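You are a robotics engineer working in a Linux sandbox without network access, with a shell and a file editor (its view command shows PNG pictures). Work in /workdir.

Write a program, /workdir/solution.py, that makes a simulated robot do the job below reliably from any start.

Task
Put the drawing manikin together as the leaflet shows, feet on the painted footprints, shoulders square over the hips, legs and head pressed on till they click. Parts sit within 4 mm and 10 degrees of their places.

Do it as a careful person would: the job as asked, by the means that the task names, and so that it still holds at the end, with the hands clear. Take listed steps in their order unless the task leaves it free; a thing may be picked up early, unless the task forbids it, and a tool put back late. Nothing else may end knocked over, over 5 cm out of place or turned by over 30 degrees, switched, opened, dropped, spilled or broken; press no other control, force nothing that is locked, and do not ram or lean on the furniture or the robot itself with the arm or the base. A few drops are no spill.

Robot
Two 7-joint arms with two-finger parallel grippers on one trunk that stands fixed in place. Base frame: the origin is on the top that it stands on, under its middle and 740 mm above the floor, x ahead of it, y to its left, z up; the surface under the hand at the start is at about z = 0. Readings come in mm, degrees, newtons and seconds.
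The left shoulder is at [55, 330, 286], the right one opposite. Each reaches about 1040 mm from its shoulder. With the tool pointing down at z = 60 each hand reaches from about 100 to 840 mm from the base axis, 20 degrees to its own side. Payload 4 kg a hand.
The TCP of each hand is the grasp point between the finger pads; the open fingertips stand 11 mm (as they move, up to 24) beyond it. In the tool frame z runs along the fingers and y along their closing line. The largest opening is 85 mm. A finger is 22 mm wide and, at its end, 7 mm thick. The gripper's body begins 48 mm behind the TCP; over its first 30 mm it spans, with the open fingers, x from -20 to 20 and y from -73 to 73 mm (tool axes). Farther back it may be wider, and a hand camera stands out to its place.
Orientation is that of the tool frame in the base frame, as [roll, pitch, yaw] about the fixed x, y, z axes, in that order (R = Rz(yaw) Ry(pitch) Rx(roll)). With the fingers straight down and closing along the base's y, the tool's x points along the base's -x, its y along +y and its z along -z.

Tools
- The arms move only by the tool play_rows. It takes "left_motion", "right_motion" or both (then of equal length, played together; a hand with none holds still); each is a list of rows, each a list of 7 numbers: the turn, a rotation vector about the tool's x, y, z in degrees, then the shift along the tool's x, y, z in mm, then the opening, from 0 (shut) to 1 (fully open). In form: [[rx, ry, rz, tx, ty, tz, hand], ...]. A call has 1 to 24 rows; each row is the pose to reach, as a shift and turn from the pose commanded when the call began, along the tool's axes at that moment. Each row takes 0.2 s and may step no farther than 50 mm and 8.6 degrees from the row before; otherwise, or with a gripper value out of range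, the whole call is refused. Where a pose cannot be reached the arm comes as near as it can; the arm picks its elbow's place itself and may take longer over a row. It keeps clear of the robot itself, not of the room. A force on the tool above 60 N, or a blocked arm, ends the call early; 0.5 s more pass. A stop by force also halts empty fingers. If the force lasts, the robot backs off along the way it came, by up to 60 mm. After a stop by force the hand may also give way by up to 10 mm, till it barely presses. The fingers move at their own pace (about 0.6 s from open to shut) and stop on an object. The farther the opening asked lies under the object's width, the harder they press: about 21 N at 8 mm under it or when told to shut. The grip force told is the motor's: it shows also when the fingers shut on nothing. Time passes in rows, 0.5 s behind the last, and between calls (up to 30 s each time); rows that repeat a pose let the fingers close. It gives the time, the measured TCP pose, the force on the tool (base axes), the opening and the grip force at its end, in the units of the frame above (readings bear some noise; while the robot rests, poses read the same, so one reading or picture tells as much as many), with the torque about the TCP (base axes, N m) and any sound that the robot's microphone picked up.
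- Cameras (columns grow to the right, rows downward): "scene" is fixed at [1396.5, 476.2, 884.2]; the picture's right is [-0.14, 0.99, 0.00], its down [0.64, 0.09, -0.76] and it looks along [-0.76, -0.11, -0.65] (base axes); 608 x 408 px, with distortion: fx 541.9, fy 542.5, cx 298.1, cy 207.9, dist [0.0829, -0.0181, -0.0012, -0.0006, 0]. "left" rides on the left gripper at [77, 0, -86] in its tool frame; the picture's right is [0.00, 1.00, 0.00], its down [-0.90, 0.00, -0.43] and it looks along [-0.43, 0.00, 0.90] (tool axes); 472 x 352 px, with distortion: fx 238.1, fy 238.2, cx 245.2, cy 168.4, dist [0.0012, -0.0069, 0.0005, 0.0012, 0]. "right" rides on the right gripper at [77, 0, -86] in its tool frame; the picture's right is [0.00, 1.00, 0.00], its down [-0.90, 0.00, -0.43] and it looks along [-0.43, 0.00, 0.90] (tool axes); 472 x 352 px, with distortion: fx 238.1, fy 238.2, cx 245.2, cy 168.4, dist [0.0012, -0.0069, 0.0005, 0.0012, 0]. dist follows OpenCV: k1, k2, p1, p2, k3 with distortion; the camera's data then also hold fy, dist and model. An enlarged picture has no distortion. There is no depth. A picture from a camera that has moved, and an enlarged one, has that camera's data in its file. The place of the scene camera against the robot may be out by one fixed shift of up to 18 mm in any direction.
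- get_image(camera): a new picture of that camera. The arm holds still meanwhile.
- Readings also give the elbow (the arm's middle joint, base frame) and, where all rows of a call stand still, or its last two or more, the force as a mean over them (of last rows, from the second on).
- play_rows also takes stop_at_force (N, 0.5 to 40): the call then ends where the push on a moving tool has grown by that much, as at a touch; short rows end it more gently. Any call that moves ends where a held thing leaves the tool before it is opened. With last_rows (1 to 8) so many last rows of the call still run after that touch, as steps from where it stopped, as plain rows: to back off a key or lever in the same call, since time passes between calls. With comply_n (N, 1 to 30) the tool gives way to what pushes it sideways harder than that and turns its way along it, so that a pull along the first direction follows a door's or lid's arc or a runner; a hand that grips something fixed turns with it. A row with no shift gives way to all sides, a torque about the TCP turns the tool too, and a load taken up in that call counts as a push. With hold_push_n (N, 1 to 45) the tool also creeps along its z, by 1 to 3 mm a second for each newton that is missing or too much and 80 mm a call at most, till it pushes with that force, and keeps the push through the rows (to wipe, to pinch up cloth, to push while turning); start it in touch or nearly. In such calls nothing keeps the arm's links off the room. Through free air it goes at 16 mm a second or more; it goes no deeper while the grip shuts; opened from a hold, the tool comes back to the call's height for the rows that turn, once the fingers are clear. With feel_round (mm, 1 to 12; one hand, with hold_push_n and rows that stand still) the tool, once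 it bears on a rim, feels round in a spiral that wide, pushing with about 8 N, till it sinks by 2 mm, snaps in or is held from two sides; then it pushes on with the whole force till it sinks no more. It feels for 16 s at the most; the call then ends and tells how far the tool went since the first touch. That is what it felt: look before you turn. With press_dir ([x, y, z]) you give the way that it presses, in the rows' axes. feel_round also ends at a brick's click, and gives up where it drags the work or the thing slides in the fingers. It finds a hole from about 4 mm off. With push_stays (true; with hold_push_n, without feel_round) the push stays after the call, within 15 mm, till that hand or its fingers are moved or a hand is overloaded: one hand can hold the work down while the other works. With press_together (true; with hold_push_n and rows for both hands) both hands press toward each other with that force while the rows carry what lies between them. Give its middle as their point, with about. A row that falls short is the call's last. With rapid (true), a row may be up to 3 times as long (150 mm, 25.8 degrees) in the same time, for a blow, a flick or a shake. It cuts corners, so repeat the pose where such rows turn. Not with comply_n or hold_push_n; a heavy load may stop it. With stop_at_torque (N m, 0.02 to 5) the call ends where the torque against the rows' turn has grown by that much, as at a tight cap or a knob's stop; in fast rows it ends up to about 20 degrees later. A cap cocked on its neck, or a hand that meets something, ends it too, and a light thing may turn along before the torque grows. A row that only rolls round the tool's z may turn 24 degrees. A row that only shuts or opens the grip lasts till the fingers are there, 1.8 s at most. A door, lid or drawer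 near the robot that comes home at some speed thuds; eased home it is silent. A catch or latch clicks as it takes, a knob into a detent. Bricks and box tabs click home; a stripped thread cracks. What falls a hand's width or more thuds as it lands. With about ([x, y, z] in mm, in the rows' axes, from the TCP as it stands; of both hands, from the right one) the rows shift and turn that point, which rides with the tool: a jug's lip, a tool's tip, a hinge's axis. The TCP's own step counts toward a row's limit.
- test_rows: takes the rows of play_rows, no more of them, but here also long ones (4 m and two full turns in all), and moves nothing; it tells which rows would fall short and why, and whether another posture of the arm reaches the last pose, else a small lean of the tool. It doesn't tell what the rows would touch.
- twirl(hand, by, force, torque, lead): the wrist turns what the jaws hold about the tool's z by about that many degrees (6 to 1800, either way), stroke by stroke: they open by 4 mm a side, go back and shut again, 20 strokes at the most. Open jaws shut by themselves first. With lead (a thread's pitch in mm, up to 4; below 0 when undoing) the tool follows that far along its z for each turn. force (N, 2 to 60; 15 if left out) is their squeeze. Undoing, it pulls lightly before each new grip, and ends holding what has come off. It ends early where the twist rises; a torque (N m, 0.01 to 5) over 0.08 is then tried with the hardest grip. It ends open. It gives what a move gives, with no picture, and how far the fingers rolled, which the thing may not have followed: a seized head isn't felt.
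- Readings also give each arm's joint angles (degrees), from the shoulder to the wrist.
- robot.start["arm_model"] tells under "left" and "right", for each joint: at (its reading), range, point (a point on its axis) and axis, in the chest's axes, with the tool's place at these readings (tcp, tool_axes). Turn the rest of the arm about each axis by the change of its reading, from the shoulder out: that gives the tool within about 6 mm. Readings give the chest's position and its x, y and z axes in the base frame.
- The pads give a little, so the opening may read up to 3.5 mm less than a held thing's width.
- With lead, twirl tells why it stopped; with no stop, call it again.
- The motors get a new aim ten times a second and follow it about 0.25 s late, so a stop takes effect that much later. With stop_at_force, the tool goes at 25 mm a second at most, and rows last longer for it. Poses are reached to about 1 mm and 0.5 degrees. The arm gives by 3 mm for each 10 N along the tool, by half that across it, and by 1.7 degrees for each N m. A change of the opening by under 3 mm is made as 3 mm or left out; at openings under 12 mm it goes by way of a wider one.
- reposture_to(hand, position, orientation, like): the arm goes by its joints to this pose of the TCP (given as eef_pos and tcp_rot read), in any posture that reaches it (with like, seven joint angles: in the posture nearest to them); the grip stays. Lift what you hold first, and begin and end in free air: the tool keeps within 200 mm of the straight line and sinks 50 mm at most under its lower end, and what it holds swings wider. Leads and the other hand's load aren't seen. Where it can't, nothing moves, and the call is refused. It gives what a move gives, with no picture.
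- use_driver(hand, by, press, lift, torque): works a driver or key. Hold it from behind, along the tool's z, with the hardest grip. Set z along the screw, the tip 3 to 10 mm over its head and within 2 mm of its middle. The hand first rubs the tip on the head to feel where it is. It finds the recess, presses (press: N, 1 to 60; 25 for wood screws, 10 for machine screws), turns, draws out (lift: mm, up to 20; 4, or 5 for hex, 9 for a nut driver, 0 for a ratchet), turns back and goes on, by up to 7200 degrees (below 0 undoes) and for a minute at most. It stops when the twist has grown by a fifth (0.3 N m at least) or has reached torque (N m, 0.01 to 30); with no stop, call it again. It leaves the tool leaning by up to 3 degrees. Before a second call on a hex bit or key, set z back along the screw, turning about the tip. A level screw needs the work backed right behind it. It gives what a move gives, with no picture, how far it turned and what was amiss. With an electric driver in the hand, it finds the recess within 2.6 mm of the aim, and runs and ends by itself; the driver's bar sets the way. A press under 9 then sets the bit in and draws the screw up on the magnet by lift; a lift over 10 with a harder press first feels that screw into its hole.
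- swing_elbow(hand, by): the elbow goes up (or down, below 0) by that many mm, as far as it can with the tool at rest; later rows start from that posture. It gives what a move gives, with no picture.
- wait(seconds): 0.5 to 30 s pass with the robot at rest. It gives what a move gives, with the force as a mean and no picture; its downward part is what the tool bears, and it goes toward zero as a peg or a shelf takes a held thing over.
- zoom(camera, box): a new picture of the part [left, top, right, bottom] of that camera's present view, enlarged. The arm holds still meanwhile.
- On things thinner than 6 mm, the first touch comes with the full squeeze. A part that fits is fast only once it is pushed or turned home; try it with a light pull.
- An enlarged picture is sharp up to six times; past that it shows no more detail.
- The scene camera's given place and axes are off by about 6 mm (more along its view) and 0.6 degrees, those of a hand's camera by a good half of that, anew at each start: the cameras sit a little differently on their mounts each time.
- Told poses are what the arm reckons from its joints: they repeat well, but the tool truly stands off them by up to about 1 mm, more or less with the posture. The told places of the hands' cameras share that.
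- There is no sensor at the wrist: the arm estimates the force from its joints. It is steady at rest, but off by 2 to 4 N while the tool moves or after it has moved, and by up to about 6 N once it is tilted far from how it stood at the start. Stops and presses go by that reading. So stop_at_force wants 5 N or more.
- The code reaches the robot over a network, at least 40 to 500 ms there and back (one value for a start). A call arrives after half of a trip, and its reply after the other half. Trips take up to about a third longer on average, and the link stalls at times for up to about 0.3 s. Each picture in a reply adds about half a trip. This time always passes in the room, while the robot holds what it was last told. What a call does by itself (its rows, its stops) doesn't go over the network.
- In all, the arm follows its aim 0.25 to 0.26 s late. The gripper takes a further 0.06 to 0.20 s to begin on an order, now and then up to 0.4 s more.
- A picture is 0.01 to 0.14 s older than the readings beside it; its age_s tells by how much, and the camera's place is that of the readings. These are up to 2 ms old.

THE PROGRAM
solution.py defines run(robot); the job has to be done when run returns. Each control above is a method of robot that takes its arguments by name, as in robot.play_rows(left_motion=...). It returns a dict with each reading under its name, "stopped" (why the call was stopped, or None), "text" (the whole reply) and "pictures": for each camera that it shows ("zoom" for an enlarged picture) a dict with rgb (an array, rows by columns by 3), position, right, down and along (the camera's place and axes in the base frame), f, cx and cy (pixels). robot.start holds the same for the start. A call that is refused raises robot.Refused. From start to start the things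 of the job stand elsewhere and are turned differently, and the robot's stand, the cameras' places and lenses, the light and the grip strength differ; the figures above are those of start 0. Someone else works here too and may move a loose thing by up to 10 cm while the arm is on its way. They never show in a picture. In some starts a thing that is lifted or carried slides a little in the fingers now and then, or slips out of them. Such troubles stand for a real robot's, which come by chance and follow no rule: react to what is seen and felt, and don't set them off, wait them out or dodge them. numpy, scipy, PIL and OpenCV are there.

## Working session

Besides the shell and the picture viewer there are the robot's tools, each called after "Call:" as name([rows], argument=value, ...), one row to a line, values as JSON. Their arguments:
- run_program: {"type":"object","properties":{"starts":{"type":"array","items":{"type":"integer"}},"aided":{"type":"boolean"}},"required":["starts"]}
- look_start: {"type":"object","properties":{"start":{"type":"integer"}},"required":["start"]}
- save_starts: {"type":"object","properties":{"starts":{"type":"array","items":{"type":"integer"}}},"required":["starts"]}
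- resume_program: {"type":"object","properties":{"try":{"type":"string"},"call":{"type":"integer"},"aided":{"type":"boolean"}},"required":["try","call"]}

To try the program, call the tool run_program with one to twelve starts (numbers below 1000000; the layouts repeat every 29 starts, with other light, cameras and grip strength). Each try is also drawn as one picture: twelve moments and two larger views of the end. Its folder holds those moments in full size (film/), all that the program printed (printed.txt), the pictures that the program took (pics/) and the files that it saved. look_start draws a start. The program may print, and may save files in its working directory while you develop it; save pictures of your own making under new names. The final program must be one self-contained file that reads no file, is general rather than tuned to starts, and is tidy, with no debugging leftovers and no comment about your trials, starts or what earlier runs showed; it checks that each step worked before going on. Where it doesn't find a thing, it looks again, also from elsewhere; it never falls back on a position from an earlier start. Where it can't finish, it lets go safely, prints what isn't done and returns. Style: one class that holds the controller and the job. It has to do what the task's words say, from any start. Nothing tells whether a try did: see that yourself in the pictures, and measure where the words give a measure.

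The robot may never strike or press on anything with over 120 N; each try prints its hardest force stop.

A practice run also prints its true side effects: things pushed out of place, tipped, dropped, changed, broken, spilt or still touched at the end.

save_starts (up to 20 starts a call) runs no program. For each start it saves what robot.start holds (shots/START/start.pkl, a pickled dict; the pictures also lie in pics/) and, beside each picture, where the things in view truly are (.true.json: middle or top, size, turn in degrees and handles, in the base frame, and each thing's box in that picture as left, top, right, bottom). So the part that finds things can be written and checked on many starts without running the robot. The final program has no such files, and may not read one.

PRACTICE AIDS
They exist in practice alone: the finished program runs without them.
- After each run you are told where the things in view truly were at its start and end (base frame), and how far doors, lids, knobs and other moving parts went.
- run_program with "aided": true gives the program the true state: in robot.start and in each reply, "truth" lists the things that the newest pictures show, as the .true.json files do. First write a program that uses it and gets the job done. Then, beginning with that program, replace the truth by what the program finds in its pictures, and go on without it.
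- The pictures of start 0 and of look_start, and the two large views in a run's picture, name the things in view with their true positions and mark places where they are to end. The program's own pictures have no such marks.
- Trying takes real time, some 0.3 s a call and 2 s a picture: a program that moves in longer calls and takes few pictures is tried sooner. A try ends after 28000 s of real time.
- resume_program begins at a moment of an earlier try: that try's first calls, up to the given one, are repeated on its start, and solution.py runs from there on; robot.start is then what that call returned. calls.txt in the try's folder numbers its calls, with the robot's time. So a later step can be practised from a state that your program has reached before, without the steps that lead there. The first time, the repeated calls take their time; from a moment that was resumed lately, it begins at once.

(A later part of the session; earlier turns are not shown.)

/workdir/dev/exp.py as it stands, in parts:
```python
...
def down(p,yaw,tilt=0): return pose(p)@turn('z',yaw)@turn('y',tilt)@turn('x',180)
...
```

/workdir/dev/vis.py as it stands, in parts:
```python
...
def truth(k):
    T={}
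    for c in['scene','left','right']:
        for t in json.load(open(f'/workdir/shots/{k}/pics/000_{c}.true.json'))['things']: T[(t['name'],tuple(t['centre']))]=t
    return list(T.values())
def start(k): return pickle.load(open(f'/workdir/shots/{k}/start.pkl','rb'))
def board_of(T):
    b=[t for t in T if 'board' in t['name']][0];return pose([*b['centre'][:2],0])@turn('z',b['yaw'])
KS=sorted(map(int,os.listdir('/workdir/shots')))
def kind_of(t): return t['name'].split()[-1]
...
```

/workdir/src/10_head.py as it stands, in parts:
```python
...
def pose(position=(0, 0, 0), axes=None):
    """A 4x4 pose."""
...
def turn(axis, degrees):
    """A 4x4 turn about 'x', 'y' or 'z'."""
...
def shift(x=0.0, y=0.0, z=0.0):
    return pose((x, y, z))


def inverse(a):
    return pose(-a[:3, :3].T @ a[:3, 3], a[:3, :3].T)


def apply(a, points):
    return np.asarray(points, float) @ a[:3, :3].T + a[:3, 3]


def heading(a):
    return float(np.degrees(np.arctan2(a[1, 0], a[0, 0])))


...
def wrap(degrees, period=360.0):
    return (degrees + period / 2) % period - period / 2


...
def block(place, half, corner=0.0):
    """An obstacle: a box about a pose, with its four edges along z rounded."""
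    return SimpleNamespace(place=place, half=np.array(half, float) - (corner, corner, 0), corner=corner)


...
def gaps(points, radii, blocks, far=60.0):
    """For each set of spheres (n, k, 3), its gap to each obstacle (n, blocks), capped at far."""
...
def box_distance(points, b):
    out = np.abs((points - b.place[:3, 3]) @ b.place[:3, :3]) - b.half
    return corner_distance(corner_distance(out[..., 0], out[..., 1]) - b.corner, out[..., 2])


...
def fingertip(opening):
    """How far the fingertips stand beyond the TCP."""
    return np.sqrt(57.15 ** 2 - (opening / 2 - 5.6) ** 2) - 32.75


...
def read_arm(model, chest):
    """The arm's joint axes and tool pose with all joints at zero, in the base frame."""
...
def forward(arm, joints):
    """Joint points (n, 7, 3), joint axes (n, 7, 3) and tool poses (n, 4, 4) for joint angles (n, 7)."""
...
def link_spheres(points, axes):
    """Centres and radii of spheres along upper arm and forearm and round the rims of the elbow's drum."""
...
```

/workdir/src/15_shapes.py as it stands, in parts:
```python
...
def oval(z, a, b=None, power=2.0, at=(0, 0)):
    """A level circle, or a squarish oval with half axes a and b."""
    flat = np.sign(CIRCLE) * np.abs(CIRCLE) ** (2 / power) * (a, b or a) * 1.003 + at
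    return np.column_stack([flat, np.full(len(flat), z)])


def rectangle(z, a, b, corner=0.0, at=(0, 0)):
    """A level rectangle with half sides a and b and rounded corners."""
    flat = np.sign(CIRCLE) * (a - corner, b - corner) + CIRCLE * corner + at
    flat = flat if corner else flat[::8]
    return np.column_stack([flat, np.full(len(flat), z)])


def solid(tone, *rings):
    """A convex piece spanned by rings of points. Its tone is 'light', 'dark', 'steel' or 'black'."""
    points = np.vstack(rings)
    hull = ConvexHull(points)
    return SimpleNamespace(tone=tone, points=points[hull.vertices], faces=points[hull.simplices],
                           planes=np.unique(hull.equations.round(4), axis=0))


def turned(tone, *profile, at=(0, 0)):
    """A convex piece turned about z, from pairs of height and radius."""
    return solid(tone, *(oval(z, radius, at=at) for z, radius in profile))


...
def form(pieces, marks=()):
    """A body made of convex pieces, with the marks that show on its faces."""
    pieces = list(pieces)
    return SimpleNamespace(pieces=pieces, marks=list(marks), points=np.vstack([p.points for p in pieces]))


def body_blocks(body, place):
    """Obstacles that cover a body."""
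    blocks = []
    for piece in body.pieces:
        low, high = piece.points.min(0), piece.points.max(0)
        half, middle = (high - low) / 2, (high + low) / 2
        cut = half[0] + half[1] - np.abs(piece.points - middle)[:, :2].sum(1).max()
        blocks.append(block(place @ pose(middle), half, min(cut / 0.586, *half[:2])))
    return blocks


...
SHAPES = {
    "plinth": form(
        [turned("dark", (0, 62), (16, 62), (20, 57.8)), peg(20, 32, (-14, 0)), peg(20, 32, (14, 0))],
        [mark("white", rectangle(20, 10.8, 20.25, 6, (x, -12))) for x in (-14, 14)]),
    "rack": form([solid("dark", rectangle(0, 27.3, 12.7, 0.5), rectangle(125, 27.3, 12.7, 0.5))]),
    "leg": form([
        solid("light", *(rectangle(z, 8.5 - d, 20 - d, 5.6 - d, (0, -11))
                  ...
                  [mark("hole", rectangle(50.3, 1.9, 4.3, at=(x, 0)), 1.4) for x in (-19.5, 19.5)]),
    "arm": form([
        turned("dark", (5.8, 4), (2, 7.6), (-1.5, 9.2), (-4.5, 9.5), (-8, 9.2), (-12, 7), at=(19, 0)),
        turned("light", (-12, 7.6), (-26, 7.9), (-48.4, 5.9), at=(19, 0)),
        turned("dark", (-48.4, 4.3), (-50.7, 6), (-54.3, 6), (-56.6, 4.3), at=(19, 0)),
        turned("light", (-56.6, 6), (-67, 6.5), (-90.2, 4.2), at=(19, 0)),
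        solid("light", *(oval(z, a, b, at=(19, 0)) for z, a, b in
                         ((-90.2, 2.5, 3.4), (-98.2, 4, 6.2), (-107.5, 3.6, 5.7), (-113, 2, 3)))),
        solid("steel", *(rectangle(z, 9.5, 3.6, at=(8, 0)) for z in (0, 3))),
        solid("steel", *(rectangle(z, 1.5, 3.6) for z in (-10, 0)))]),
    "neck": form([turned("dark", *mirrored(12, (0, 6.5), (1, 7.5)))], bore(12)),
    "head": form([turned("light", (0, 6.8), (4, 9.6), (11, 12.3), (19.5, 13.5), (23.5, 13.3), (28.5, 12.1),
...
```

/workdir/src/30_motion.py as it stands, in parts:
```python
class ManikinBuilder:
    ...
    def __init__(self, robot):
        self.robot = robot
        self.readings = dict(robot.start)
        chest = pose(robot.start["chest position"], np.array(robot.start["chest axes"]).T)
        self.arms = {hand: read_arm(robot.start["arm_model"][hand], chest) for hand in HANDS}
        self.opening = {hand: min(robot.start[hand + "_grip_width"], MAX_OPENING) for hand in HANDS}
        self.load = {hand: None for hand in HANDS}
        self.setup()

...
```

```bash
cd /workdir; cat dev/exp.py dev/fake.py dev/vis.py dev/show.py; cat solution.py; cat /tmp/f.py
```

```text
"""helpers for exploration with truth"""
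import pickle,time
for f in ('10_head','30_motion'): exec(compile(open(f'/workdir/src/{f}.py').read(),f,'exec'))
np.set_printoptions(precision=1,suppress=True,linewidth=170)
def down(p,yaw,tilt=0): return pose(p)@turn('z',yaw)@turn('y',tilt)@turn('x',180)
class X(ManikinBuilder):
    def setup(s):
        s.log=[];s.truth=s.robot.start['truth'];s.gone=[]
        b=s.thing('board');s.board=pose([*b['centre'][:2],0])@turn('z',b['yaw'])
    def thing(s,name,i=0): return [t for t in s.truth if name in t['name']][i]
    def obstacles(s,hand):
        B=s.robot_blocks(hand)+[block(shift(0,0,-500),(2000,2000,500)),block(s.board@shift(0,0,5),(380,150,5))]
        B+=[block(s.board@shift(0,532+500,0),(2000,500,2000)),block(s.board@shift(0,270+500,730+500),(2000,500,500)),block(s.board@shift(0,430+500,500),(2000,500,80))]
        for t in s.truth:
            T=pose(t['centre'])@turn('z',t['yaw'])
            if 'board' in t['name'] or any(t is g for g in s.gone): continue
            if t['name']=='leaflet': B.append(block(T@shift(0,-30,0)@turn('x',-26),(210,5,150),5))
            else: B.append(block(T,np.array(t['size'])/2))
        return B
    def call(s,name,**k):
        t0=time.time();r=super().call(name,**k)
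        h=k.get('hand') or ('left' if 'left_motion' in k else 'right')
        if 'clock' in r:
            print(name[:4],h[0],len(k.get(h+'_motion',[])),s.tool(h)[:3,3],'q',np.round(s.joints(h)).astype(int),'F',s.force(h),'w',s.width(h),r[h+'_gripper_force'],r['clock'],[l for l in r['text'].split('\n') if not l.startswith(('left_','right_','chest','clock')) and 'joints allow' not in l] or '')
            if 'like' in k: print('     like',np.round(k['like']).astype(int))
        return r
    def view(s,target,az,el,dist,roll=0,up=0):
        a=-np.array([np.cos(np.radians(az))*np.cos(np.radians(el)),np.sin(np.radians(az))*np.cos(np.radians(el)),np.sin(np.radians(el))])
        r=np.array([-np.sin(np.radians(az)),np.cos(np.radians(az)),0])
        return pose(np.array(target)-a*dist,np.c_[r,np.cross(a,r),a])@turn('z',roll)@turn('x',-up)@inverse(CAMERA_MOUNT)
    def shot(s,cam,target=None,radius=None,tag=''):
        if target is None: r=s.robot.zoom(camera=cam,box=[0,0,472,352])
        else:
            if cam=='scene':
                p=s.robot.start['pictures']['scene'];C=pose(p['position'],np.c_[p['right'],p['down'],p['along']]);f,cx,cy,W,H=p['f'],p['cx'],p['cy'],608,408
            else: C=s.tool(cam)@CAMERA_MOUNT;f,cx,cy,W,H=238.1,245.2,168.4,472,352
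            v=apply(inverse(C),target);u=v[:2]/v[2]*f+[cx,cy];k=radius/v[2]*f
            try: r=s.robot.zoom(camera=cam,box=[float(x) for x in(max(0,u[0]-k),max(0,u[1]-k),min(W,u[0]+k),min(H,u[1]+k))])
            except s.robot.Refused as e: print('no shot',tag,e);return
        p=dict(r['pictures']['zoom']);p.update(tag=tag,hand=cam,tool={k:s.tool(k) for k in HANDS},width={k:s.width(k) for k in HANDS},truth=r.get('truth'))
        s.log.append(p);pickle.dump(s.log,open('log.pkl','wb'));return p
    def go(s,h,T,**k):
        t0=time.time();ok=s.travel(h,T,**k)
        if not ok: print('TRAVEL FAILED',h,T[:3,3])
        return ok
"""kinematic stand-in for the robot: no pictures, no contact"""
import pickle,json,numpy as np
from exp import *
class Fake:
    class Refused(Exception): pass
    def __init__(s,k):
        s.start=pickle.load(open(f'/workdir/shots/{k}/start.pkl','rb'));T={}
        for c in['scene','left','right']:
            for t in json.load(open(f'/workdir/shots/{k}/pics/000_{c}.true.json'))['things']: T[(t['name'],tuple(t['centre']))]=t
        s.start['truth']=list(T.values());s.r={k:v for k,v in s.start.items() if k not in('pictures','truth','arm_model')}
        chest=pose(s.start['chest position']);s.arms={h:read_arm(s.start['arm_model'][h],chest) for h in HANDS}
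    def put(s,h,q,dt):
        T=forward(s.arms[h],q[None])[2][0];s.r[h+'_joint angles']=q;s.r[h+'_eef_pos']=T[:3,3];s.r[h+'_tcp_rot']=Rotation.from_matrix(T[:3,:3]).as_euler('xyz',degrees=True)
        s.r['clock']=round(s.r['clock']+dt,1);s.r['text']='';return dict(s.r)
    def play_rows(s,**k):
        h='left' if 'left_motion' in k else 'right';q=np.array(s.r[h+'_joint angles'],float)[None];T=forward(s.arms[h],q)[2][0];rows=k[h+'_motion'];prev=np.eye(4)
        assert 1<=len(rows)<=24
        for r in rows:
            D=pose(r[3:6],Rotation.from_rotvec(r[:3],degrees=True).as_matrix());d,a=apart(D,prev);assert d<=50 and a<=8.6,(d,a);prev=D
            q=approach(s.arms[h],q,T@D)[0]
        s.r[h+'_grip_width']=rows[-1][6]*85;return s.put(h,q[0],.2*len(rows)+.8)
    def reposture_to(s,hand,like,**k): return s.put(hand,np.array(like),1+np.abs(np.array(like)-s.r[hand+'_joint angles']).max()/17)
    def zoom(s,**k): return {'pictures':{'zoom':{}}}
import pickle,time,sys
for f in ('10_head','15_shapes','20_vision'): exec(compile(open(f'/workdir/src/{f}.py').read(),f,'exec'))
from show import sheet
from scipy.optimize import least_squares
np.set_printoptions(precision=2,suppress=True,linewidth=170)
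def told(p): return pose(p['position'],Rotation.from_matrix(np.c_[p['right'],p['down'],p['along']]).as_matrix())
def draw(view,items,gamma=.7,s=1,tag=''):
    im=(255*(view.image/255)**gamma).astype(np.uint8);im=cv2.resize(im,None,fx=s,fy=s,interpolation=cv2.INTER_CUBIC)
    for body,place in items:
        l=outline(view,body,place,.7)
        for u in l.pixels: cv2.circle(im,tuple(np.round(((u+.5)*s-.5)*8).astype(int)),6,(0,0,255),-1,cv2.LINE_8,3)
    cv2.putText(im,str(tag),(3,14),0,.5,(255,0,255),1);return im
def sdist(poly,u,n):
    """distance from u along n to the closed polyline (nearest crossing)"""
    a=poly;b=np.roll(poly,-1,0);d=b-a;L=np.maximum((d*d).sum(1),1e-9)
    t=np.clip(((u[:,None]-a)*d).sum(2)/L,0,1);v=u[:,None]-(a+t[...,None]*d);k=(v*v).sum(2).argmin(1);v=v[np.arange(len(u)),k]
    return np.linalg.norm(v,axis=1)*np.sign((v*n).sum(1))
def bundle(build,x0,sig,reaches=(3,2,1.2,.8,.5,.5),verbose=True):
    """build(x)->list of (view,body,place); x0,sig dicts of arrays. Fits everything."""
    keys=list(x0);sz=[np.size(x0[k]) for k in keys];cat=lambda d:np.concatenate([np.broadcast_to(np.asarray(d[k],float),np.shape(x0[k])).ravel() for k in keys])
    un=lambda v:{k:a.reshape(np.shape(x0[k])) if np.ndim(x0[k]) else float(a[0]) for k,a in zip(keys,np.split(v,np.cumsum(sz)[:-1]))}
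    v0=cat(x0);S=cat(sig);v=v0.copy()
    for reach in reaches:
        obs=[]
        for view,body,place in build(un(v)):
            l=outline(view,body,place,max(.7,reach/2))
            if len(l.points)<3: obs.append(None);continue
            m,c=find_edges(view,l,reach);o=m*l.scale;bl=np.hypot(.12,.5/l.scale)
            w=np.sqrt(c/(1+(m/np.maximum(bl,reach/3))**2)**2)/bl/l.scale
            obs.append((l.pixels+o[:,None]*l.normals,l.normals,l.owners,w,m[c>.1]))
        def res(v):
            R=[(v-v0)/S]
            for ob,(view,body,place) in zip(obs,build(un(v))):
                if ob is None: continue
                u,n,own,w,_=ob;r=np.zeros(len(u))
                for k in np.unique(own):
                    if k<len(body.pieces): P=project(view,apply(place,body.pieces[k].points))[0];P=P[cv2.convexHull(P.astype(np.float32),returnPoints=False)[:,0]]
                    else: P=project(view,apply(place,body.marks[k-len(body.pieces)].points))[0]
                    r[own==k]=sdist(P,u[own==k],n[own==k])
                R.append(r*w)
            return np.concatenate(R)
        r=res(v);J=np.array([(res(v+np.eye(len(v))[i]*min(S[i]*.05,.02))-r)/min(S[i]*.05,.02) for i in range(len(v))]).T
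        H=J.T@J;v=v-np.linalg.solve(H,J.T@r)
    if verbose:
        print('median miss per view',np.array([np.median(np.abs(o[4])) if o and len(o[4]) else -1 for o in obs]))
        sd=un(np.sqrt(np.diag(np.linalg.inv(H))))
        for k,a in un(v).items(): print(k,np.round(a,2).tolist(),'  +-',np.round(np.max(sd[k]),2))
    return un(v)
def mot(a): return motion(np.r_[a[:3],np.radians(a[3:])])
M0=pose((77,0,-86),Rotation.from_matrix(np.array([[0,1,0],[-.9026,0,-.4305],[-.4305,0,.9026]]).T).as_matrix())
L8=pickle.load(open('/workdir/runs/008_start6/log.pkl','rb'));L9=pickle.load(open('/workdir/runs/009_start18/log.pkl','rb'))
M8=mot([-2.97,3.15,-5.0,.04,.16,.11])
def slab(tone,ring,y0,y1):
    """ring given in (x,z) as columns 0,1, extruded along y"""
    return solid(tone,*(np.c_[ring[:,0],np.full(len(ring),y),ring[:,1]] for y in (y0,y1)))
def fingers(w,tip=None,a=11,t=7.5,c=5,L=38,b=7,bt=14.5,bz=7):
    tip=fingertip(w) if tip is None else tip;P=[]
    for s in(-1,1):
        r=rectangle(0,a,L/2,c,(0,tip-L/2));r=np.vstack([r[:16,:2],[[-a,tip-L],[a,tip-L]]])
        P.append(slab('black',r,s*w/2,s*(w/2+t)))
    for s in(-1,1):
        P.append(solid('black',rectangle(tip-bz,b,(bt-t-2)/2,0,(0,s*(w/2+(bt+t-2)/2))),rectangle(tip-bz-5,b,(bt-t)/2,0,(0,s*(w/2+(bt+t)/2))),rectangle(tip-L,b,(bt-t)/2,0,(0,s*(w/2+(bt+t)/2)))))
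        P.append(solid('black',rectangle(tip-34,15,11,0,(0,s*(w/2+13))),rectangle(tip-42,20,15,0,(0,s*(w/2+15))),rectangle(-62,20,31,0,(0,s*38))))
    return form(P)
def hand_hiders(T,w): return [(finger_pads(w),T,.8),(finger_links(w),T,1.)]
def lview(p,M,D=(0,0,0)):
    if '_v' not in p: p['_v']=read_view(p,None);p['_v'].hiders=sum((hand_hiders(p['tool'][h],p['width'][h]) for h in HANDS),[])
    v=p['_v'];v.camera=shift(*D)@p['tool'][p['hand']]@M0@M;return v
ML8=mot([3.2,.95,-2.05,.24,.01,.3]);ML9=mot([.05,.38,-2.87,0,.31,.1])
def study(shape,x0,sig,items,show=None,cols=4,scale=1,reaches=(3,2.5,2,1.5,1.2,.8,.5,.5)):
    """items: (picture, mount, part pose in base, group)"""
    G=max(i[3] for i in items)+1
    x0=dict(x0,G=np.zeros((G,6)));sig=dict(sig,G=sig.get('G',[1.5,1.5,1.5,1,1,2]))
    def build(x):
        b=shape(x);return [(lview(p,M),b,P@mot(x['G'][g])) for p,M,P,g in items]
    x=bundle(build,x0,sig,reaches)
    sheet([draw(v,[(b,P)],.6) for v,b,P in build(x)],cols,scale=scale);return x
def held(p,depth,spin=0): return p['tool']['right']@shift(0,0,depth)@turn('x',180)@turn('z',spin)
import json,os
def truth(k):
    T={}
    for c in['scene','left','right']:
        for t in json.load(open(f'/workdir/shots/{k}/pics/000_{c}.true.json'))['things']: T[(t['name'],tuple(t['centre']))]=t
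    return list(T.values())
def start(k): return pickle.load(open(f'/workdir/shots/{k}/start.pkl','rb'))
def board_of(T):
    b=[t for t in T if 'board' in t['name']][0];return pose([*b['centre'][:2],0])@turn('z',b['yaw'])
KS=sorted(map(int,os.listdir('/workdir/shots')))
def kind_of(t): return t['name'].split()[-1]
def true_pose(t):
    """only right for upright things"""
    k=kind_of(t);P=pose([*t['centre'][:2],t['foot_top_z'][0]])@turn('z',t['yaw'])
    if k=='leg': P=P@shift(0,9.9,0)
    if k=='arm': P=pose([*t['centre'][:2],135.3])@turn('z',t['yaw'])@shift(-11,0,0)@turn('y',3)
    return P
def mask_of(view,body,place,tones=None):
    m=np.zeros(view.image.shape[:2],np.uint8)
    for p in body.pieces:
        if tones and p.tone not in tones: continue
        u=project(view,apply(place,p.points))[0]
        if np.abs(u).max()<5000: cv2.fillConvexPoly(m,np.round(cv2.convexHull(u.astype(np.float32))*8).astype(np.int32),1,cv2.LINE_8,3)
    return m
def finger_mount(p,w):
    v=read_view(p,M0);v.hiders=[];P=fit([v],finger_pads(w),np.eye(4),M0,(4,4,4,.01,.01,.01),(8,6,5,4,3,2,1.2,.8,.5));return inverse(P)@M0
import sys,pickle,numpy as np,cv2
def sheet(ims,cols,path='/tmp/a.png',scale=1):
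    h=max(i.shape[0] for i in ims);w=max(i.shape[1] for i in ims);rows=(len(ims)+cols-1)//cols
    W=np.zeros((h*rows,w*cols,3),np.uint8)
    for k,i in enumerate(ims): W[(k//cols)*h:(k//cols)*h+i.shape[0],(k%cols)*w:(k%cols)*w+i.shape[1]]=i
    if scale!=1: W=cv2.resize(W,None,fx=scale,fy=scale,interpolation=cv2.INTER_AREA if scale<1 else cv2.INTER_CUBIC)
    cv2.imwrite(path,W[...,::-1])
if __name__=='__main__':
    L=pickle.load(open(sys.argv[1],'rb'));idx=eval(sys.argv[2]) if len(sys.argv)>2 and sys.argv[2]!='-' else range(len(L))
    ims=[]
    for i in idx:
        im=L[i]['rgb'].copy();cv2.putText(im,f"{i} {L[i].get('tag','')}",(3,14),0,.5,(255,0,255),1);ims.append(im)
    sheet(ims,int(sys.argv[3]) if len(sys.argv)>3 else 3,scale=float(sys.argv[4]) if len(sys.argv)>4 else 1)
import sys; sys.path.insert(0,'/workdir/dev')
from exp import *
def run(robot):
    b=X(robot);h='right'
    def look(eye,target,hand='left'):
        eye=np.array(eye,float);d=eye-target
        for roll in (180,0,90,-90):
            T=b.view(target,np.degrees(np.arctan2(d[1],d[0])),np.degrees(np.arcsin(unit(d)[2])),np.linalg.norm(d),roll)
            if b.travel(hand,T): return True
        print('NO LOOK',eye,target)
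    b.go(h,down([429,-348,300],170))
    for eye,t in [([450,-20,480],[60,-330,640]),([430,60,770],[60,-330,660]),([350,-60,620],[-200,-250,640]),([600,-60,450],[400,-800,640])]:
        if look(eye,np.array(t,float)):
            b.shot('left',tag='room');b.shot('left',b.readings['right_elbow'],200,tag='elbow');b.log[-1]['q']=b.joints(h)
    P=np.array([560,-330,250.])
    if b.go(h,down(P+[0,0,-50],135),opening=40) and look([380,-60,300],P+[0,0,60]):
        for y in (124,34):
            if b.go(h,down(P+[0,0,-50],y)): b.shot('left',P+[0,0,80],190,tag='hand')
    A=np.array([217,-207,85.])
    for eye in ([400,-24,130],[330,-94,290]):
        if look(eye,A):
            b.shot('left',A,72,'rack')
            for p in ([243,-233,125],[243,-233,85],[243,-233,42]): b.shot('left',p,27,'arm')
    Q=np.array([600,-350,230.])
    for name,i,gz,yaw in [('head',0,42,None),('chest',0,52,90),('hips',0,42,90),('leg',0,118,90)][:2]:
        t=b.thing(name,i);c=np.array(t['centre'],float);T=pose(c)@turn('z',t['yaw'])
        if name=='leg': c=apply(T,[0,9.5,0])
        if name=='arm': c=apply(T,[6.5,0,0])
        b.gone=[];b.go('left',down([330,200,330],160))
        for y in ([t['yaw']+180,t['yaw']] if yaw else [90,135,45,0,180]):
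            G=down([c[0],c[1],gz],y)
            b.gone=[t];blocks=b.obstacles(h);b.gone=[]
            then=lambda q:b.path_room(h,q,between(shift(0,0,70)@G,G,step=25),blocks,hand_spheres(45))[0].min((0,2))>0
            if b.go(h,shift(0,0,70)@G,opening=45,then=then): break
        else: continue
        b.shot(h,t['centre'],max(t['size'])*.6,name)
        if name=='arm':
            b.shot(h,[217,-207,135],55,'rack')
        b.line(h,G,step=25);b.set_grip(h,0);b.gone=[t]
        b.line(h,shift(0,0,50)@G,step=20)
        b.load[h]=SimpleNamespace(spheres=np.array([[0,0,z,10] for z in np.arange(10,gz-t['foot_top_z'][0],15)]))
        b.shot(h,apply(b.tool(h),[0,0,gz-t['centre'][2]]),max(t['size'])*.6,name+' held')
        mid=t['centre'][2]-gz
        if b.go(h,down(Q,135)@shift(0,0,mid)) and look(Q+[-190,190,0],Q):
            for y in (135,45):
                if name in ('hips','leg'): break
                if not b.go(h,down(Q,y)@shift(0,0,mid)): continue
                b.shot('left',Q,max(max(t['size'])*.58,24),name)
                if name=='arm':
                    for dz in(-42,0,42): b.shot('left',Q+[0,0,dz],28,name)
            S=down(Q+[0,0,60+(60 if name in('arm','leg') else 0)],135)@shift(0,0,mid);foot=apply(S,[0,0,gz-t['foot_top_z'][0]])
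            if b.go(h,S) and look(Q+[-150,150,-70],foot):
                b.shot('left',foot,30,name+' under')
                if name=='arm': b.shot('left',S[:3,3],30,name+' under')
        b.go('left',down([330,200,330],160))
        if not b.go(h,shift(0,0,50)@G,then=then): return
        b.line(h,shift(0,0,.5)@G,step=8,stop_at_force=10);b.set_grip(h,45);b.load[h]=None;b.line(h,shift(0,0,70)@G)
import sys;sys.path.insert(0,'/workdir/dev');sys.path.insert(0,'/workdir')
import os;os.chdir('/tmp')
from fake import *;import solution
solution.run(Fake(int(sys.argv[1])))
```

View /workdir/start0/pics/000_scene.png

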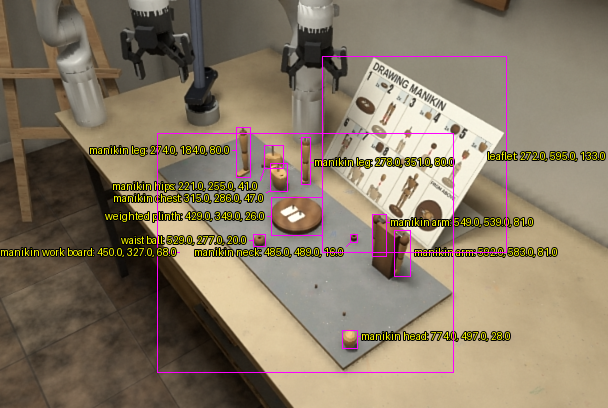

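```bash
cd /workdir; ls shots/0 shots/0/pics runs/009_start18 runs/009_start18/pics | head -60; python3 -c "
import json
d=json.load(open('shots/0/pics/'+sorted(__import__('os').listdir('shots/0/pics'))[-1]))
print(json.dumps(d)[:6000])"; cat runs/009_start18/calls.txt | head -20
```

```text
runs/009_start18:
calls.txt
film
film.png
log.pkl
pics
printed.txt
solution.py

runs/009_start18/pics:
000_left.json
000_left.png
000_right.json
000_right.png
000_scene.json
000_scene.png
004_zoom.json
004_zoom.png
005_zoom.json
005_zoom.png
009_zoom.json
009_zoom.png
010_zoom.json
010_zoom.png
012_zoom.json
012_zoom.png
013_zoom.json
013_zoom.png
016_zoom.json
016_zoom.png
017_zoom.json
017_zoom.png
027_zoom.json
027_zoom.png
030_zoom.json
030_zoom.png
032_zoom.json
032_zoom.png
033_zoom.json
033_zoom.png
034_zoom.json
034_zoom.png
035_zoom.json
035_zoom.png
039_zoom.json
039_zoom.png
040_zoom.json
040_zoom.png
041_zoom.json
041_zoom.png
042_zoom.json
042_zoom.png
047_zoom.json
047_zoom.png
052_zoom.json
052_zoom.png
060_zoom.json
060_zoom.png
063_zoom.json
063_zoom.png
{"time_s": 0.0, "things": [{"name": "manikin hips", "centre": [221.0, 255.0, 41.0], "size": [54.0, 32.0, 62.0], "yaw": -79.0, "tilt": 0, "foot_top_z": [10.0, 72.0], "box": [264, 145, 283, 168]}, {"name": "waist ball", "centre": [529.0, 277.0, 20.0], "size": [28.0, 28.0, 20.0], "yaw": -59.0, "tilt": 0, "foot_top_z": [10.0, 30.0], "box": [253, 234, 265, 246]}, {"name": "manikin chest", "centre": [315.0, 286.0, 47.0], "size": [57.0, 34.0, 73.0], "yaw": 38.0, "tilt": 0, "foot_top_z": [10.0, 83.0], "box": [270, 163, 287, 191]}, {"name": "manikin arm", "centre": [549.0, 539.0, 81.0], "size": [32.0, 19.0, 118.0], "yaw": -135.0, "tilt": 3, "foot_top_z": [22.0, 141.0], "box": [372, 214, 386, 256]}, {"name": "manikin arm", "centre":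 [592.0, 583.0, 81.0], "size": [32.0, 19.0, 118.0], "yaw": 45.0, "tilt": 3, "foot_top_z": [22.0, 141.0], "box": [394, 230, 410, 276]}, {"name": "manikin neck", "centre": [485.0, 489.0, 16.0], "size": [15.0, 15.0, 12.0], "yaw": 166.0, "tilt": 0, "foot_top_z": [10.0, 22.0], "box": [350, 234, 357, 242]}, {"name": "manikin leg", "centre": [278.0, 351.0, 80.0], "size": [23.0, 42.0, 139.0], "yaw": -88.0, "tilt": 0, "foot_top_z": [10.0, 149.0], "box": [301, 137, 310, 184]}, {"name": "manikin leg", "centre": [274.0, 184.0, 80.0], "size": [23.0, 42.0, 139.0], "yaw": 55.0, "tilt": 0, "foot_top_z": [10.0, 149.0], "box": [236, 127, 250, 177]}, {"name": "manikin head", "centre": [774.0, 497.0, 28.0], "size": [27.0, 27.0, 36.0], "yaw": 158.0, "tilt": 0, "foot_top_z": [10.0, 47.0], "box": [342, 330, 357, 348]}, {"name": "leaflet", "centre": [272.0, 595.0, 133.0], "size": [420.0, 193.0, 265.0], "yaw": 41.0, "tilt": 0, "foot_top_z": [0.0, 265.0], "box": [322, 56, 506, 252]}, {"name": "weighted plinth", "centre": [429.0, 349.0, 26.0], "size": [124.0, 124.0, 32.0], "yaw": 45.0, "tilt": 0, "foot_top_z": [10.0, 42.0], "box": [271, 197, 322, 235]}, {"name": "manikin work board", "centre": [450.0, 327.0, 68.0], "size": [760.0, 300.0, 135.0], "yaw": 45.0, "tilt": 0, "foot_top_z": [0.0, 135.0], "box": [157, 133, 453, 372]}]}
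1 1.6 s play_rows
2 14.2 s reposture_to
3 14.4 s zoom
4 14.7 s zoom
5 18.0 s play_rows
6 20.9 s play_rows
7 21.1 s zoom
8 21.4 s zoom
9 24.6 s play_rows
10 24.8 s zoom
11 25.1 s zoom
12 28.6 s play_rows
13 28.8 s zoom
14 29.1 s zoom
15 30.7 s play_rows
16 47.1 s reposture_to
17 48.0 s play_rows
18 51.8 s play_rows
19 55.5 s play_rows
20 59.0 s play_rows
```

```bash
cd /workdir; python3 - <<'E'
import re
p='src/15_shapes.py';s=open(p).read()
a=s.index('    "rack": form(');b=s.index('    "leg": form([')
s=s[:a]+'''    "rack": form([solid("dark", rectangle(0, 27.1, 13, 0.9), rectangle(125, 27.1, 13, 0.9))]),
'''+s[b:]
a=s.index('    "arm": form([');b=s.index('    "neck": form(')
s=s[:a]+'''    "arm": form([
        turned("dark", (6.1, 4), (2.55, 8), (-2, 9.35), (-4.1, 9.4), (-7.4, 9), (-11.5, 7.5), at=(19.7, 0)),
        turned("light", (-11.5, 7.6), (-25.9, 8), (-48.4, 6), at=(19.7, 0)),
        turned("dark", (-48.4, 4.3), (-50.2, 6.1), (-54.8, 6.1), (-56.5, 4.3), at=(19.7, 0)),
        turned("light", (-56.5, 6.05), (-66.4, 6.6), (-89.5, 4.2), at=(19.7, 0)),
        solid("light", *(oval(z, a, b, at=(19.7, 0)) for z, a, b in
                         ((-89.5, 2.5, 3.35), (-97.6, 4, 6.7), (-106.8, 3.6, 6), (-112.7, 1.8, 3)))),
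        solid("steel", *(rectangle(z, 9.5, 3.7, at=(7.6, 0)) for z in (0, 3.3))),
        solid("steel", *(rectangle(z, 1.7, 3.7) for z in (-10, 0)))]),
'''+s[b:]
s=s.replace('''def body_blocks(body, place):''','''def joined(things):
    """One body, in the base frame, of several things as they stand."""
    pieces, marks = [], []
    for thing in things:
        back = inverse(thing.place)
        pieces += [SimpleNamespace(tone=p.tone, points=apply(thing.place, p.points), planes=p.planes @ back)
                   for p in SHAPES[thing.kind].pieces]
        marks += [SimpleNamespace(tone=m.tone, points=apply(thing.place, m.points), lift=thing.place[:3, :3] @ m.lift)
                  for m in SHAPES[thing.kind].marks]
    return form(pieces, marks)


def body_blocks(body, place):''')
s=s.replace('''faces=points[hull.simplices],
                           planes=''','''planes=''')
open(p,'w').write(s)
E
python3 - <<'E'
import sys;sys.path.insert(0,'/workdir/dev')
from vis import *
for k in range(29):
    T=truth(k);B=board_of(T);Bi=inverse(B);s=start(k)
    out=[]
    for t in T:
        if kind_of(t) in('board','plinth'): continue
        if kind_of(t)=='arm': continue
        c=apply(Bi,t['centre']);out.append(f"{kind_of(t)[:2]}{'L' if t['tilt']>20 else ''}({c[0]:.0f},{c[1]:.0f})"+(f"y{wrap(t['yaw']-heading(B)):.0f}" if kind_of(t)=='leaflet' else ''))
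    print(k,'LR'[int(B[1,3]<0)],' '.join(sorted(out)))
E
```

```text
0 L ba(21,-91) ch(-124,66) he(349,-109) hi(-213,111) le(-105,139) le(-226,23) le(64,315)y-4 ne(139,90)
1 R ba(-236,-117) ch(201,-119) he(91,47) hi(-330,-115) le(-100,297)y2 le(-284,17) le(-76,-77) neL(45,-161)
2 L ba(-107,-55) ch(-62,-121) he(262,25) hi(-284,-5) le(-165,29) le(33,305)y-4 leL(-446,175) ne(263,161)
3 L baL(-426,-1) ch(116,127) he(368,-120) hi(-264,-52) le(-164,-146) le(-186,136) le(55,318)y9 ne(353,95)
4 R ba(-4,-147) ch(-238,-22) he(142,-163) hi(-153,102) le(-124,-128) le(-126,293)y-7 le(-343,52) ne(343,162)
5 R ba(-179,128) ch(124,-132) he(153,149) hi(-378,-25) le(-104,60) le(-216,32) le(-95,297)y5 ne(109,65)
6 R baL(-191,-191) ch(-161,62) he(207,22) hi(-40,130) le(-149,134) le(-187,-16) le(-98,305)y3 ne(104,128)
7 L ba(128,-63) ch(-124,40) he(163,129) hi(-366,-103) le(-141,-128) le(-338,40) le(117,282)y2 ne(-18,-110)
8 R baL(-106,-163) ch(265,-76) he(116,58) hi(-332,141) le(-31,321)y3 le(-81,-93) le(-98,61) neL(129,-187)
9 R ba(-156,19) ch(221,-81) he(354,144) hi(-238,-141) le(-103,300)y-5 le(-124,-123) le(-243,42) ne(-86,-82)
10 R ba(-185,31) chL(110,-191) he(319,-162) hi(-311,-120) le(-102,298)y7 leL(-461,25) leL(-473,-32) ne(148,108)
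11 R baL(-429,70) ch(136,-115) he(158,78) hi(-189,-111) le(-115,-88) le(-33,282)y-1 leL(-470,-12) ne(36,-107)
12 R ba(77,-97) ch(-156,141) he(260,132) hiL(-395,-1) le(-118,281)y-1 le(-135,-121) leL(-471,-88) ne(103,80)
13 R ba(-157,119) ch(-125,35) he(-1,-115) hiL(-400,-0) le(-106,269)y-1 le(-199,57) leL(-457,-76) ne(-91,-110)
14 R ba(-229,-100) ch(-48,-143) he(158,-161) hi(-355,102) le(-251,29) le(-29,305)y0 le(-363,-68) ne(-115,-86)
15 L ba(-313,-133) ch(5,-132) he(209,6) hi(-103,135) le(-103,-119) le(-365,-10) le(31,313)y-7 ne(129,15)
16 R baL(-87,-200) ch(67,-87) he(325,33) hi(-137,115) le(-76,-98) le(-83,312)y-4 leL(-187,-234) ne(137,4)
17 L ba(-395,-98) ch(71,-115) he(233,-148) hi(-247,104) le(-112,33) le(-348,66) le(96,287)y-4 ne(-61,-95)
18 R ba(-202,71) ch(-19,-125) he(356,11) hi(-312,148) le(-120,73) le(-278,-110) le(-37,310)y-3 ne(176,8)
19 R ba(-182,-13) ch(224,26) he(318,134) hi(-293,-138) le(-101,53) le(-289,11) le(-74,313)y11 ne(-10,-92)
20 R ba(-102,-88) ch(125,104) he(195,-27) hiL(-245,-173) le(-297,-72) le(-369,-72) le(-80,278)y3
21 L ba(-125,64) ch(49,-111) he(332,15) hi(-284,28) le(-117,-19) le(-281,-162) le(13,320)y-5 ne(122,-162)
22 L ba(-138,15) ch(112,23) he(113,-61) hi(-286,5) le(-279,146) le(-376,-110) le(33,271)y-2 ne(156,-112)
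23 L ba(-213,-111) ch(-233,33) he(36,-165) hi(-163,-6) le(-364,29) le(61,307)y-9 leL(-455,-103) ne(291,41)
24 R ba(88,-146) ch(104,54) he(366,-28) hi(-328,-148) le(-379,123) le(0,276)y0 leL(-269,-248) ne(318,115)
25 R ba(63,-118) ch(-261,103) he(271,149) hi(-65,136) le(-349,-19) le(-52,312)y-3 leL(-232,-231) ne(225,-141)
26 R ba(-97,77) ch(-170,-139) he(248,-76) hi(-356,-21) le(-203,-16) le(-380,76) le(-8,322)y-6 ne(21,-161)
27 R ba(132,-129) ch(-153,-76) he(330,-124) hi(-301,36) le(-260,-91) le(-300,143) le(-35,308)y11 ne(105,56)
28 L ba(-211,-18) ch(31,-136) he(269,-98) hi(-194,54) le(-134,-59) le(-265,149) le(26,269)y0 ne(172,139)
```

```bash
cd /workdir; cat > src/17_parts.py <<'E'


# ---------------------------------------------------------------- parts

def part(seats, rests_on, entry, sites, spins=1, flips=False, clicks=False):
    """How a part joins the figure.

    seats: its poses on the plinth; rests_on: the parts that show where that is; entry: how far it slides on;
    sites: where to grip it, as x, z and the widths across y and x; spins and flips: how it may be turned."""
    return SimpleNamespace(seats=seats, rests_on=rests_on, entry=entry, sites=sites, spins=spins, flips=flips,
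                           clicks=clicks)


PARTS = {
    "leg": part([shift(x, 0, 20) for x in (-14, 14)], ["plinth"], 12, [(0, 110, 22.4, 22.4), (0, 48, 17.5, 17.5)],
                clicks=True),
    "hips": part([shift(z=148.7)], ["leg"], 10.3, [(0, 10, 32, 53.6)], spins=2),
    "ball": part([shift(z=180.2)], ["hips"], 30.5, [(0, 10, 27.5, 27.5)], spins=24, flips=True),
    "chest": part([shift(z=200.2)], ["hips", "ball"], 10.5, [(0, 40, 33.8, 56.6)], spins=2),
    "arm": part([turn("z", a) @ shift(19.5, 0, 251.8) for a in (0, 180)], ["chest"], 10,
                [(19.7, -4, 18.8, 18.8), (19.7, -26, 16, 16), (19.7, -62, 13, 13)]),
    "neck": part([shift(z=251.8)], ["chest"], 21.4, [(0, 6, 15, 15)], spins=24, flips=True),
    "head": part([shift(z=263.8)], ["chest", "neck"], 9.4, [(0, 19, 27, 27)], spins=24, clicks=True),
}


def symmetries(kind):
    """The poses in which a part fills the same room as it does unmoved."""
    spins = [turn("z", 360 * i / PARTS[kind].spins) for i in range(PARTS[kind].spins)]
    flip = shift(z=SHAPES[kind].points[:, 2].max()) @ turn("x", 180)
    return spins + [spin @ flip for spin in spins if PARTS[kind].flips]


def tilt(poses):
    """How far tools are from pointing straight down."""
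    return np.degrees(np.arccos(np.clip(-poses[..., 2, 2], -1, 1)))


def grips_of(thing):
    """Ways to grip a part as it rests: tool poses in its frame, each with its width, site and drawback."""
    up, found = thing.place[2, :3], []
    level = np.degrees(np.arctan2(up[1], up[0])) if np.hypot(*up[:2]) > 0.2 else 0.0
    for rank, (x, z, across_y, across_x) in enumerate(PARTS[thing.kind].sites):
        for spin in np.arange(0, 360, 15) + level if across_y == across_x else (0, 90, 180, 270):
            width = across_x if spin % 180 == 90 else across_y
            for lean in range(-165, 181, 15):
                site = shift(x, 0, z) @ turn("z", spin) @ turn("y", lean) @ turn("x", 180)
                if tilt(thing.place @ site) < 62 and abs(up @ site[:3, 1]) < 0.45:
                    found += [SimpleNamespace(tool=site @ shift(z=depth - fingertip(width)), width=width, site=site,
                                              drawback=25 * rank + (width - across_y) + 120 / depth)
                              for depth in (4.5, 6, 8, 11, 15)]
    return found


def room_blocks(board):
    """The table, the board, and the wall with its shelf, brackets and peg rail."""
    boxes = [((-2000, -2000, -500), (2000, 2000, 0)), ((-380, -150, 0), (380, 150, 10)),
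             ((-2000, 520, 0), (2000, 1500, 2000)), ((-2000, 290, 736), (2000, 1500, 2000)),
             ((-510, 430, 405), (130, 1500, 510)), ((-700, 390, 590), (-540, 1500, 800)),
             ((540, 390, 590), (700, 1500, 800))]
    return [block(board @ pose(np.add(low, high) / 2), np.subtract(high, low) / 2) for low, high in boxes]
E
python3 - <<'E'
import sys;sys.path.insert(0,'/workdir/dev')
from vis import *
# check blocked postures vs shelf model
s=start(6);T=truth(6);B=board_of(T);chest=pose(s['chest position'],np.array(s['chest axes']).T);arm=read_arm(s['arm_model']['right'],chest)
shelf=block(B@shift(0,295+500,740+500),(2000,500,500))
q=np.array([[-69,-16,-41,105,-15,84,-93],[-39,-22,-86,132,76,26,29],[-43,-25,-84,130,73,18,32]],float)
p,a,_=forward(arm,q);c,r=link_spheres(p,a);print(gaps(c,r,[shelf]).T, apply(inverse(B),p[:,3]))
for k in KS:
    s=start(k);T=truth(k);B=board_of(T);h='left' if B[1,3]>0 else 'right';chest=pose(s['chest position'],np.array(s['chest axes']).T);arm=read_arm(s['arm_model'][h],chest)
    shelf=block(B@shift(0,295+500,740+500),(2000,500,500));q=np.array([s[h+'_joint angles']]);p,a,t=forward(arm,q);c,r=link_spheres(p,a)
    o=HANDS[1-HANDS.index(h)]
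    print(k,h[0],q[0].round().astype(int),gaps(c,r,[shelf])[0].round(),apply(inverse(B),t[0,:3,3]).round(),'far',np.round(s[o+'_eef_pos']),np.round(s[o+'_tcp_rot'][2]))
E
```

```text
[[2.21 1.86 9.23]] [[386.79 235.87 688.97]
 [435.76 306.66 673.41]
 [457.39 295.82 664.33]]
0 l [ -91  -23  -54  119  -19   76 -135] [60.] [-95. 150. 281.] far [373.  51. 333.] 180.0
1 r [  38  -26   79   91 -154  -93   42] [-9.] [-129.  433.  379.] far [456. -60. 368.] 180.0
2 l [ 82 -25  76 101  25  86 170] [5.] [ 15. 150. 339.] far [375.  27. 340.] -180.0
3 l [  41  -26   81   89 -155  -94   41] [-16.] [ 37. 428. 387.] far [373.  48. 287.] 180.0
4 r [  38  -24   87  101 -156  -81   44] [0.] [-128.  433.  318.] far [543. -25. 294.] -180.0
5 r [132 -43  98  94  44  82 141] [60.] [-40. -29. 244.] far [459. -28. 361.] 180.0
6 r [ -91  -24  -56  115  -20   80 -138] [60.] [ 93. 134. 301.] far [455. -62. 368.] 180.0
7 l [132 -52  83  91  52  95 133] [60.] [ 41. -29. 271.] far [376.  22. 271.] -180.0
8 r [ -79  -22  -39  112  -14   86 -136] [48.] [100. 178. 342.] far [458. -41. 368.] -180.0
9 r [  0 -29   0 138   0  69   0] [37.] [198. 200. 244.] far [458. -33. 368.] 180.0
10 r [132 -43  98  94  44  82 141] [60.] [-40. -29. 244.] far [452. -81. 331.] -180.0
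11 r [-129  -36  -73  105  -34   88 -118] [60.] [  7. 113. 296.] far [537. -84. 284.] 180.0
12 r [132 -43  98  94  44  82 141] [60.] [-41. -28. 245.] far [456. -60. 368.] -180.0
13 r [ -76  -22  -35  111  -12   87 -137] [39.] [101. 186. 348.] far [460. -13. 368.] -180.0
14 r [ -80  -22  -40  113  -14   84 -136] [52.] [ 99. 177. 332.] far [453. -80. 358.] 180.0
15 l [  0 -29   0 138   0  69   0] [37.] [-198.  200.  244.] far [374.  44. 238.] 180.0
16 r [ -87  -23  -50  107  -18   88 -140] [60.] [ 93. 134. 352.] far [461.  -7. 368.] -180.0
17 l [132 -50  82  87  50  98 135] [60.] [ 41. -29. 302.] far [374.  46. 301.] -180.0
18 r [ -91  -23  -54  118  -19   77 -136] [60.] [ 94. 149. 288.] far [457. -51. 368.] 180.0
19 r [ -88  -24  -45  117  -17   81 -131] [60.] [ 99. 177. 306.] far [458. -42. 368.] 180.0
20 r [131 -46  94  94  47  84 138] [60.] [-41. -29. 245.] far [541. -47. 284.] -180.0
21 l [  0 -29   0 138   0  69   0] [37.] [-198.  200.  244.] far [376.  18. 312.] 180.0
22 l [-137  -32  -68   90  -31  102 -114] [60.] [ 15. 149. 390.] far [374.  43. 345.] 180.0
23 l [  0 -29   0 138   0  69   0] [37.] [-198.  201.  244.] far [370.  70. 238.] 180.0
24 r [ -97  -28  -57  111  -23   85 -135] [60.] [ 92. 120. 318.] far [452. -82. 328.] 180.0
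25 r [ -90  -24  -46  121  -18   77 -130] [60.] [100. 180. 286.] far [457. -50. 364.] 180.0
26 r [132 -43  98  94  44  82 141] [60.] [-41. -29. 245.] far [458. -39. 366.] 180.0
27 r [  0 -28   0 138   0  69   0] [36.] [198. 200. 244.] far [457. -56. 368.] 180.0
28 l [-138  -37  -74   98  -35   93 -114] [60.] [ 25. 127. 321.] far [374.  40. 316.] 180.0
29 l [ 94 -38  63 100  34  98 148] [52.] [ -8. 134. 357.] far [373.  51. 324.] 180.0
30 r [ -76  -17  -46  124  -13   68 -144] [18.] [ -2. 169. 260.] far [457. -51. 363.] 180.0
31 l [ -98  -29  -46  107  -21   94 -126] [60.] [-96. 157. 362.] far [376.   5. 329.] 180.0
39 r [ -76  -21  -39  116  -13   81 -138] [36.] [100. 180. 316.] far [543. -33. 280.] -180.0
58 l [132 -53  86  94  52  90 133] [60.] [ 41. -28. 244.] far [373.  47. 357.] -180.0
59 r [-151  -34  -73   93  -33   97 -103] [56.] [-152.  204.  357.] far [459. -35. 368.] -180.0
60 l [112 -37  80 115  38  76 135] [42.] [-48.  60. 244.] far [376.  18. 362.] -180.0
61 l [132 -50  82  86  50  99 136] [60.] [ 40. -29. 308.] far [373.  50. 309.] 180.0
62 r [ 88 -33  52 109  25  92 141] [33.] [ -8. 123. 350.] far [458. -41. 368.] -180.0
63 r [131 -46  94  94  47  84 138] [60.] [-41. -29. 244.] far [459. -19. 364.] 180.0
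64 r [  0 -29   0 138   0  68   0] [38.] [197. 199. 244.] far [456. -55. 368.] -180.0
65 l [132 -50  82  86  50  98 135] [60.] [ 40. -28. 303.] far [376.   7. 304.] 180.0
66 r [132 -44  98  94  43  82 141] [60.] [-41. -28. 244.] far [535. -93. 274.] -180.0
67 r [ -87  -23  -50  108  -18   88 -139] [60.] [ 93. 139. 347.] far [459. -34. 368.] -180.0
68 r [ -88  -24  -45  114  -17   84 -133] [60.] [ 97. 167. 321.] far [539. -70. 288.] 180.0
69 r [132 -43  98  94  44  82 141] [60.] [-41. -29. 244.] far [456. -58. 368.] 180.0
70 r [-132  -39  -64   94  -36  103 -115] [60.] [  7. 107. 367.] far [459. -37. 368.] -180.0
71 r [  0 -29   0 137   0  69   0] [37.] [197. 200. 245.] far [544.  -5. 301.] 180.0
72 r [ -88  -24  -46  116  -17   81 -132] [60.] [ 98. 171. 309.] far [459. -30. 368.] -180.0
73 l [  0 -29   0 138   0  69   0] [37.] [-197.  200.  244.] far [369.  74. 327.] -180.0
74 r [-130  -37  -74  108  -36   84 -116] [60.] [  7. 118. 275.] far [543. -23. 289.] -180.0
75 l [  0 -29   0 138   0  69   0] [37.] [-198.  200.  244.] far [373.  51. 312.] -180.0
76 r [132 -43  98  94  44  82 141] [60.] [-41. -29. 244.] far [455. -72. 368.] 180.0
77 r [ -92  -24  -58  107  -20   87 -142] [60.] [ 90. 109. 340.] far [459. -38. 368.] 180.0
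1000 r [  38  -25   80   90 -155  -94   42] [-16.] [-28. 434. 386.] far [457. -54. 368.] -180.0
500000 r [132 -43  98  94  44  82 141] [60.] [-41. -28. 244.] far [457. -54. 368.] 180.0
```

```bash
cd /workdir; python3 - <<'E'
import sys;sys.path.insert(0,'/workdir/dev')
from vis import *
def rep(k,q=None):
    s=start(k);T=truth(k);B=board_of(T);h='left' if B[1,3]>0 else 'right';chest=pose(s['chest position'],np.array(s['chest axes']).T);arm=read_arm(s['arm_model'][h],chest)
    q=np.array([s[h+'_joint angles'] if q is None else q],float);p,a,t=forward(arm,q);Bi=inverse(B)
    shelf=block(B@shift(0,295+500,740+500),(2000,500,500));c,r=link_spheres(p,a);g=box_distance(c[0],shelf)-r
    print(k,h,q[0].round(),'elbow',apply(Bi,p[0,3]).round(),'told',apply(Bi,s[h+'_elbow']).round(),'hinge',Bi[:3,:3]@a[0,3],'wrist',apply(Bi,p[0,5]).round(),'worst',g.argmin(),g.min().round(),apply(Bi,c[0,g.argmin()]).round())
for k in (1,3,1000,4,2,30): rep(k)
for q in [[-69,-16,-41,105,-15,84,-93],[-39,-22,-86,132,76,26,29],[-43,-25,-84,130,73,18,32]]: rep(6,q)
E
python3 dev/show.py runs/009_start18/log.pkl "range(8)" 4 0.8
```

```text
1 right [  38.  -26.   79.   91. -154.  -93.   42.] elbow [185. 457. 667.] told [185. 457. 667.] hinge [ 0.08 -0.9   0.43] wrist [-128.  433.  689.] worst 9 -9.0 [-128.  433.  689.]
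3 left [  41.  -26.   81.   89. -155.  -94.   41.] elbow [-276.  454.  668.] told [-276.  454.  668.] hinge [ 0.1   0.9  -0.42] wrist [ 36. 427. 696.] worst 9 -16.0 [ 36. 427. 696.]
1000 right [  38.  -25.   80.   90. -155.  -94.   42.] elbow [284. 453. 669.] told [284. 453. 669.] hinge [ 0.07 -0.9   0.42] wrist [-28. 434. 696.] worst 9 -16.0 [-28. 434. 696.]
4 right [  38.  -24.   87.  101. -156.  -81.   44.] elbow [183. 441. 674.] told [183. 440. 674.] hinge [-0.06 -0.91  0.4 ] wrist [-128.  432.  627.] worst 22 0.0 [181. 407. 724.]
2 left [ 82. -25.  76. 101.  25.  86. 170.] elbow [-159.  411.  668.] told [-159.  411.  669.] hinge [ 0.73  0.54 -0.42] wrist [ 15. 150. 649.] worst 10 5.0 [-188.  394.  719.]
30 right [ -76.  -17.  -46.  124.  -13.   68. -144.] elbow [285. 219. 688.] told [286. 219. 688.] hinge [ 0.23 -0.95 -0.21] wrist [ -2. 169. 570.] worst 14 18.0 [281. 263. 729.]
6 right [-69. -16. -41. 105. -15.  84. -93.] elbow [387. 236. 689.] told [401. 159. 669.] hinge [ 0.27 -0.95 -0.18] wrist [ 86. 146. 673.] worst 14 2.0 [381. 281. 729.]
6 right [-39. -22. -86. 132.  76.  26.  29.] elbow [436. 307. 673.] told [401. 159. 669.] hinge [ 0.93  0.03 -0.37] wrist [373.  65. 482.] worst 14 2.0 [400. 307. 722.]
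6 right [-43. -25. -84. 130.  73.  18.  32.] elbow [457. 296. 664.] told [401. 159. 669.] hinge [ 0.9  -0.07 -0.42] wrist [364.  52. 489.] worst 14 9.0 [425. 300. 715.]
```

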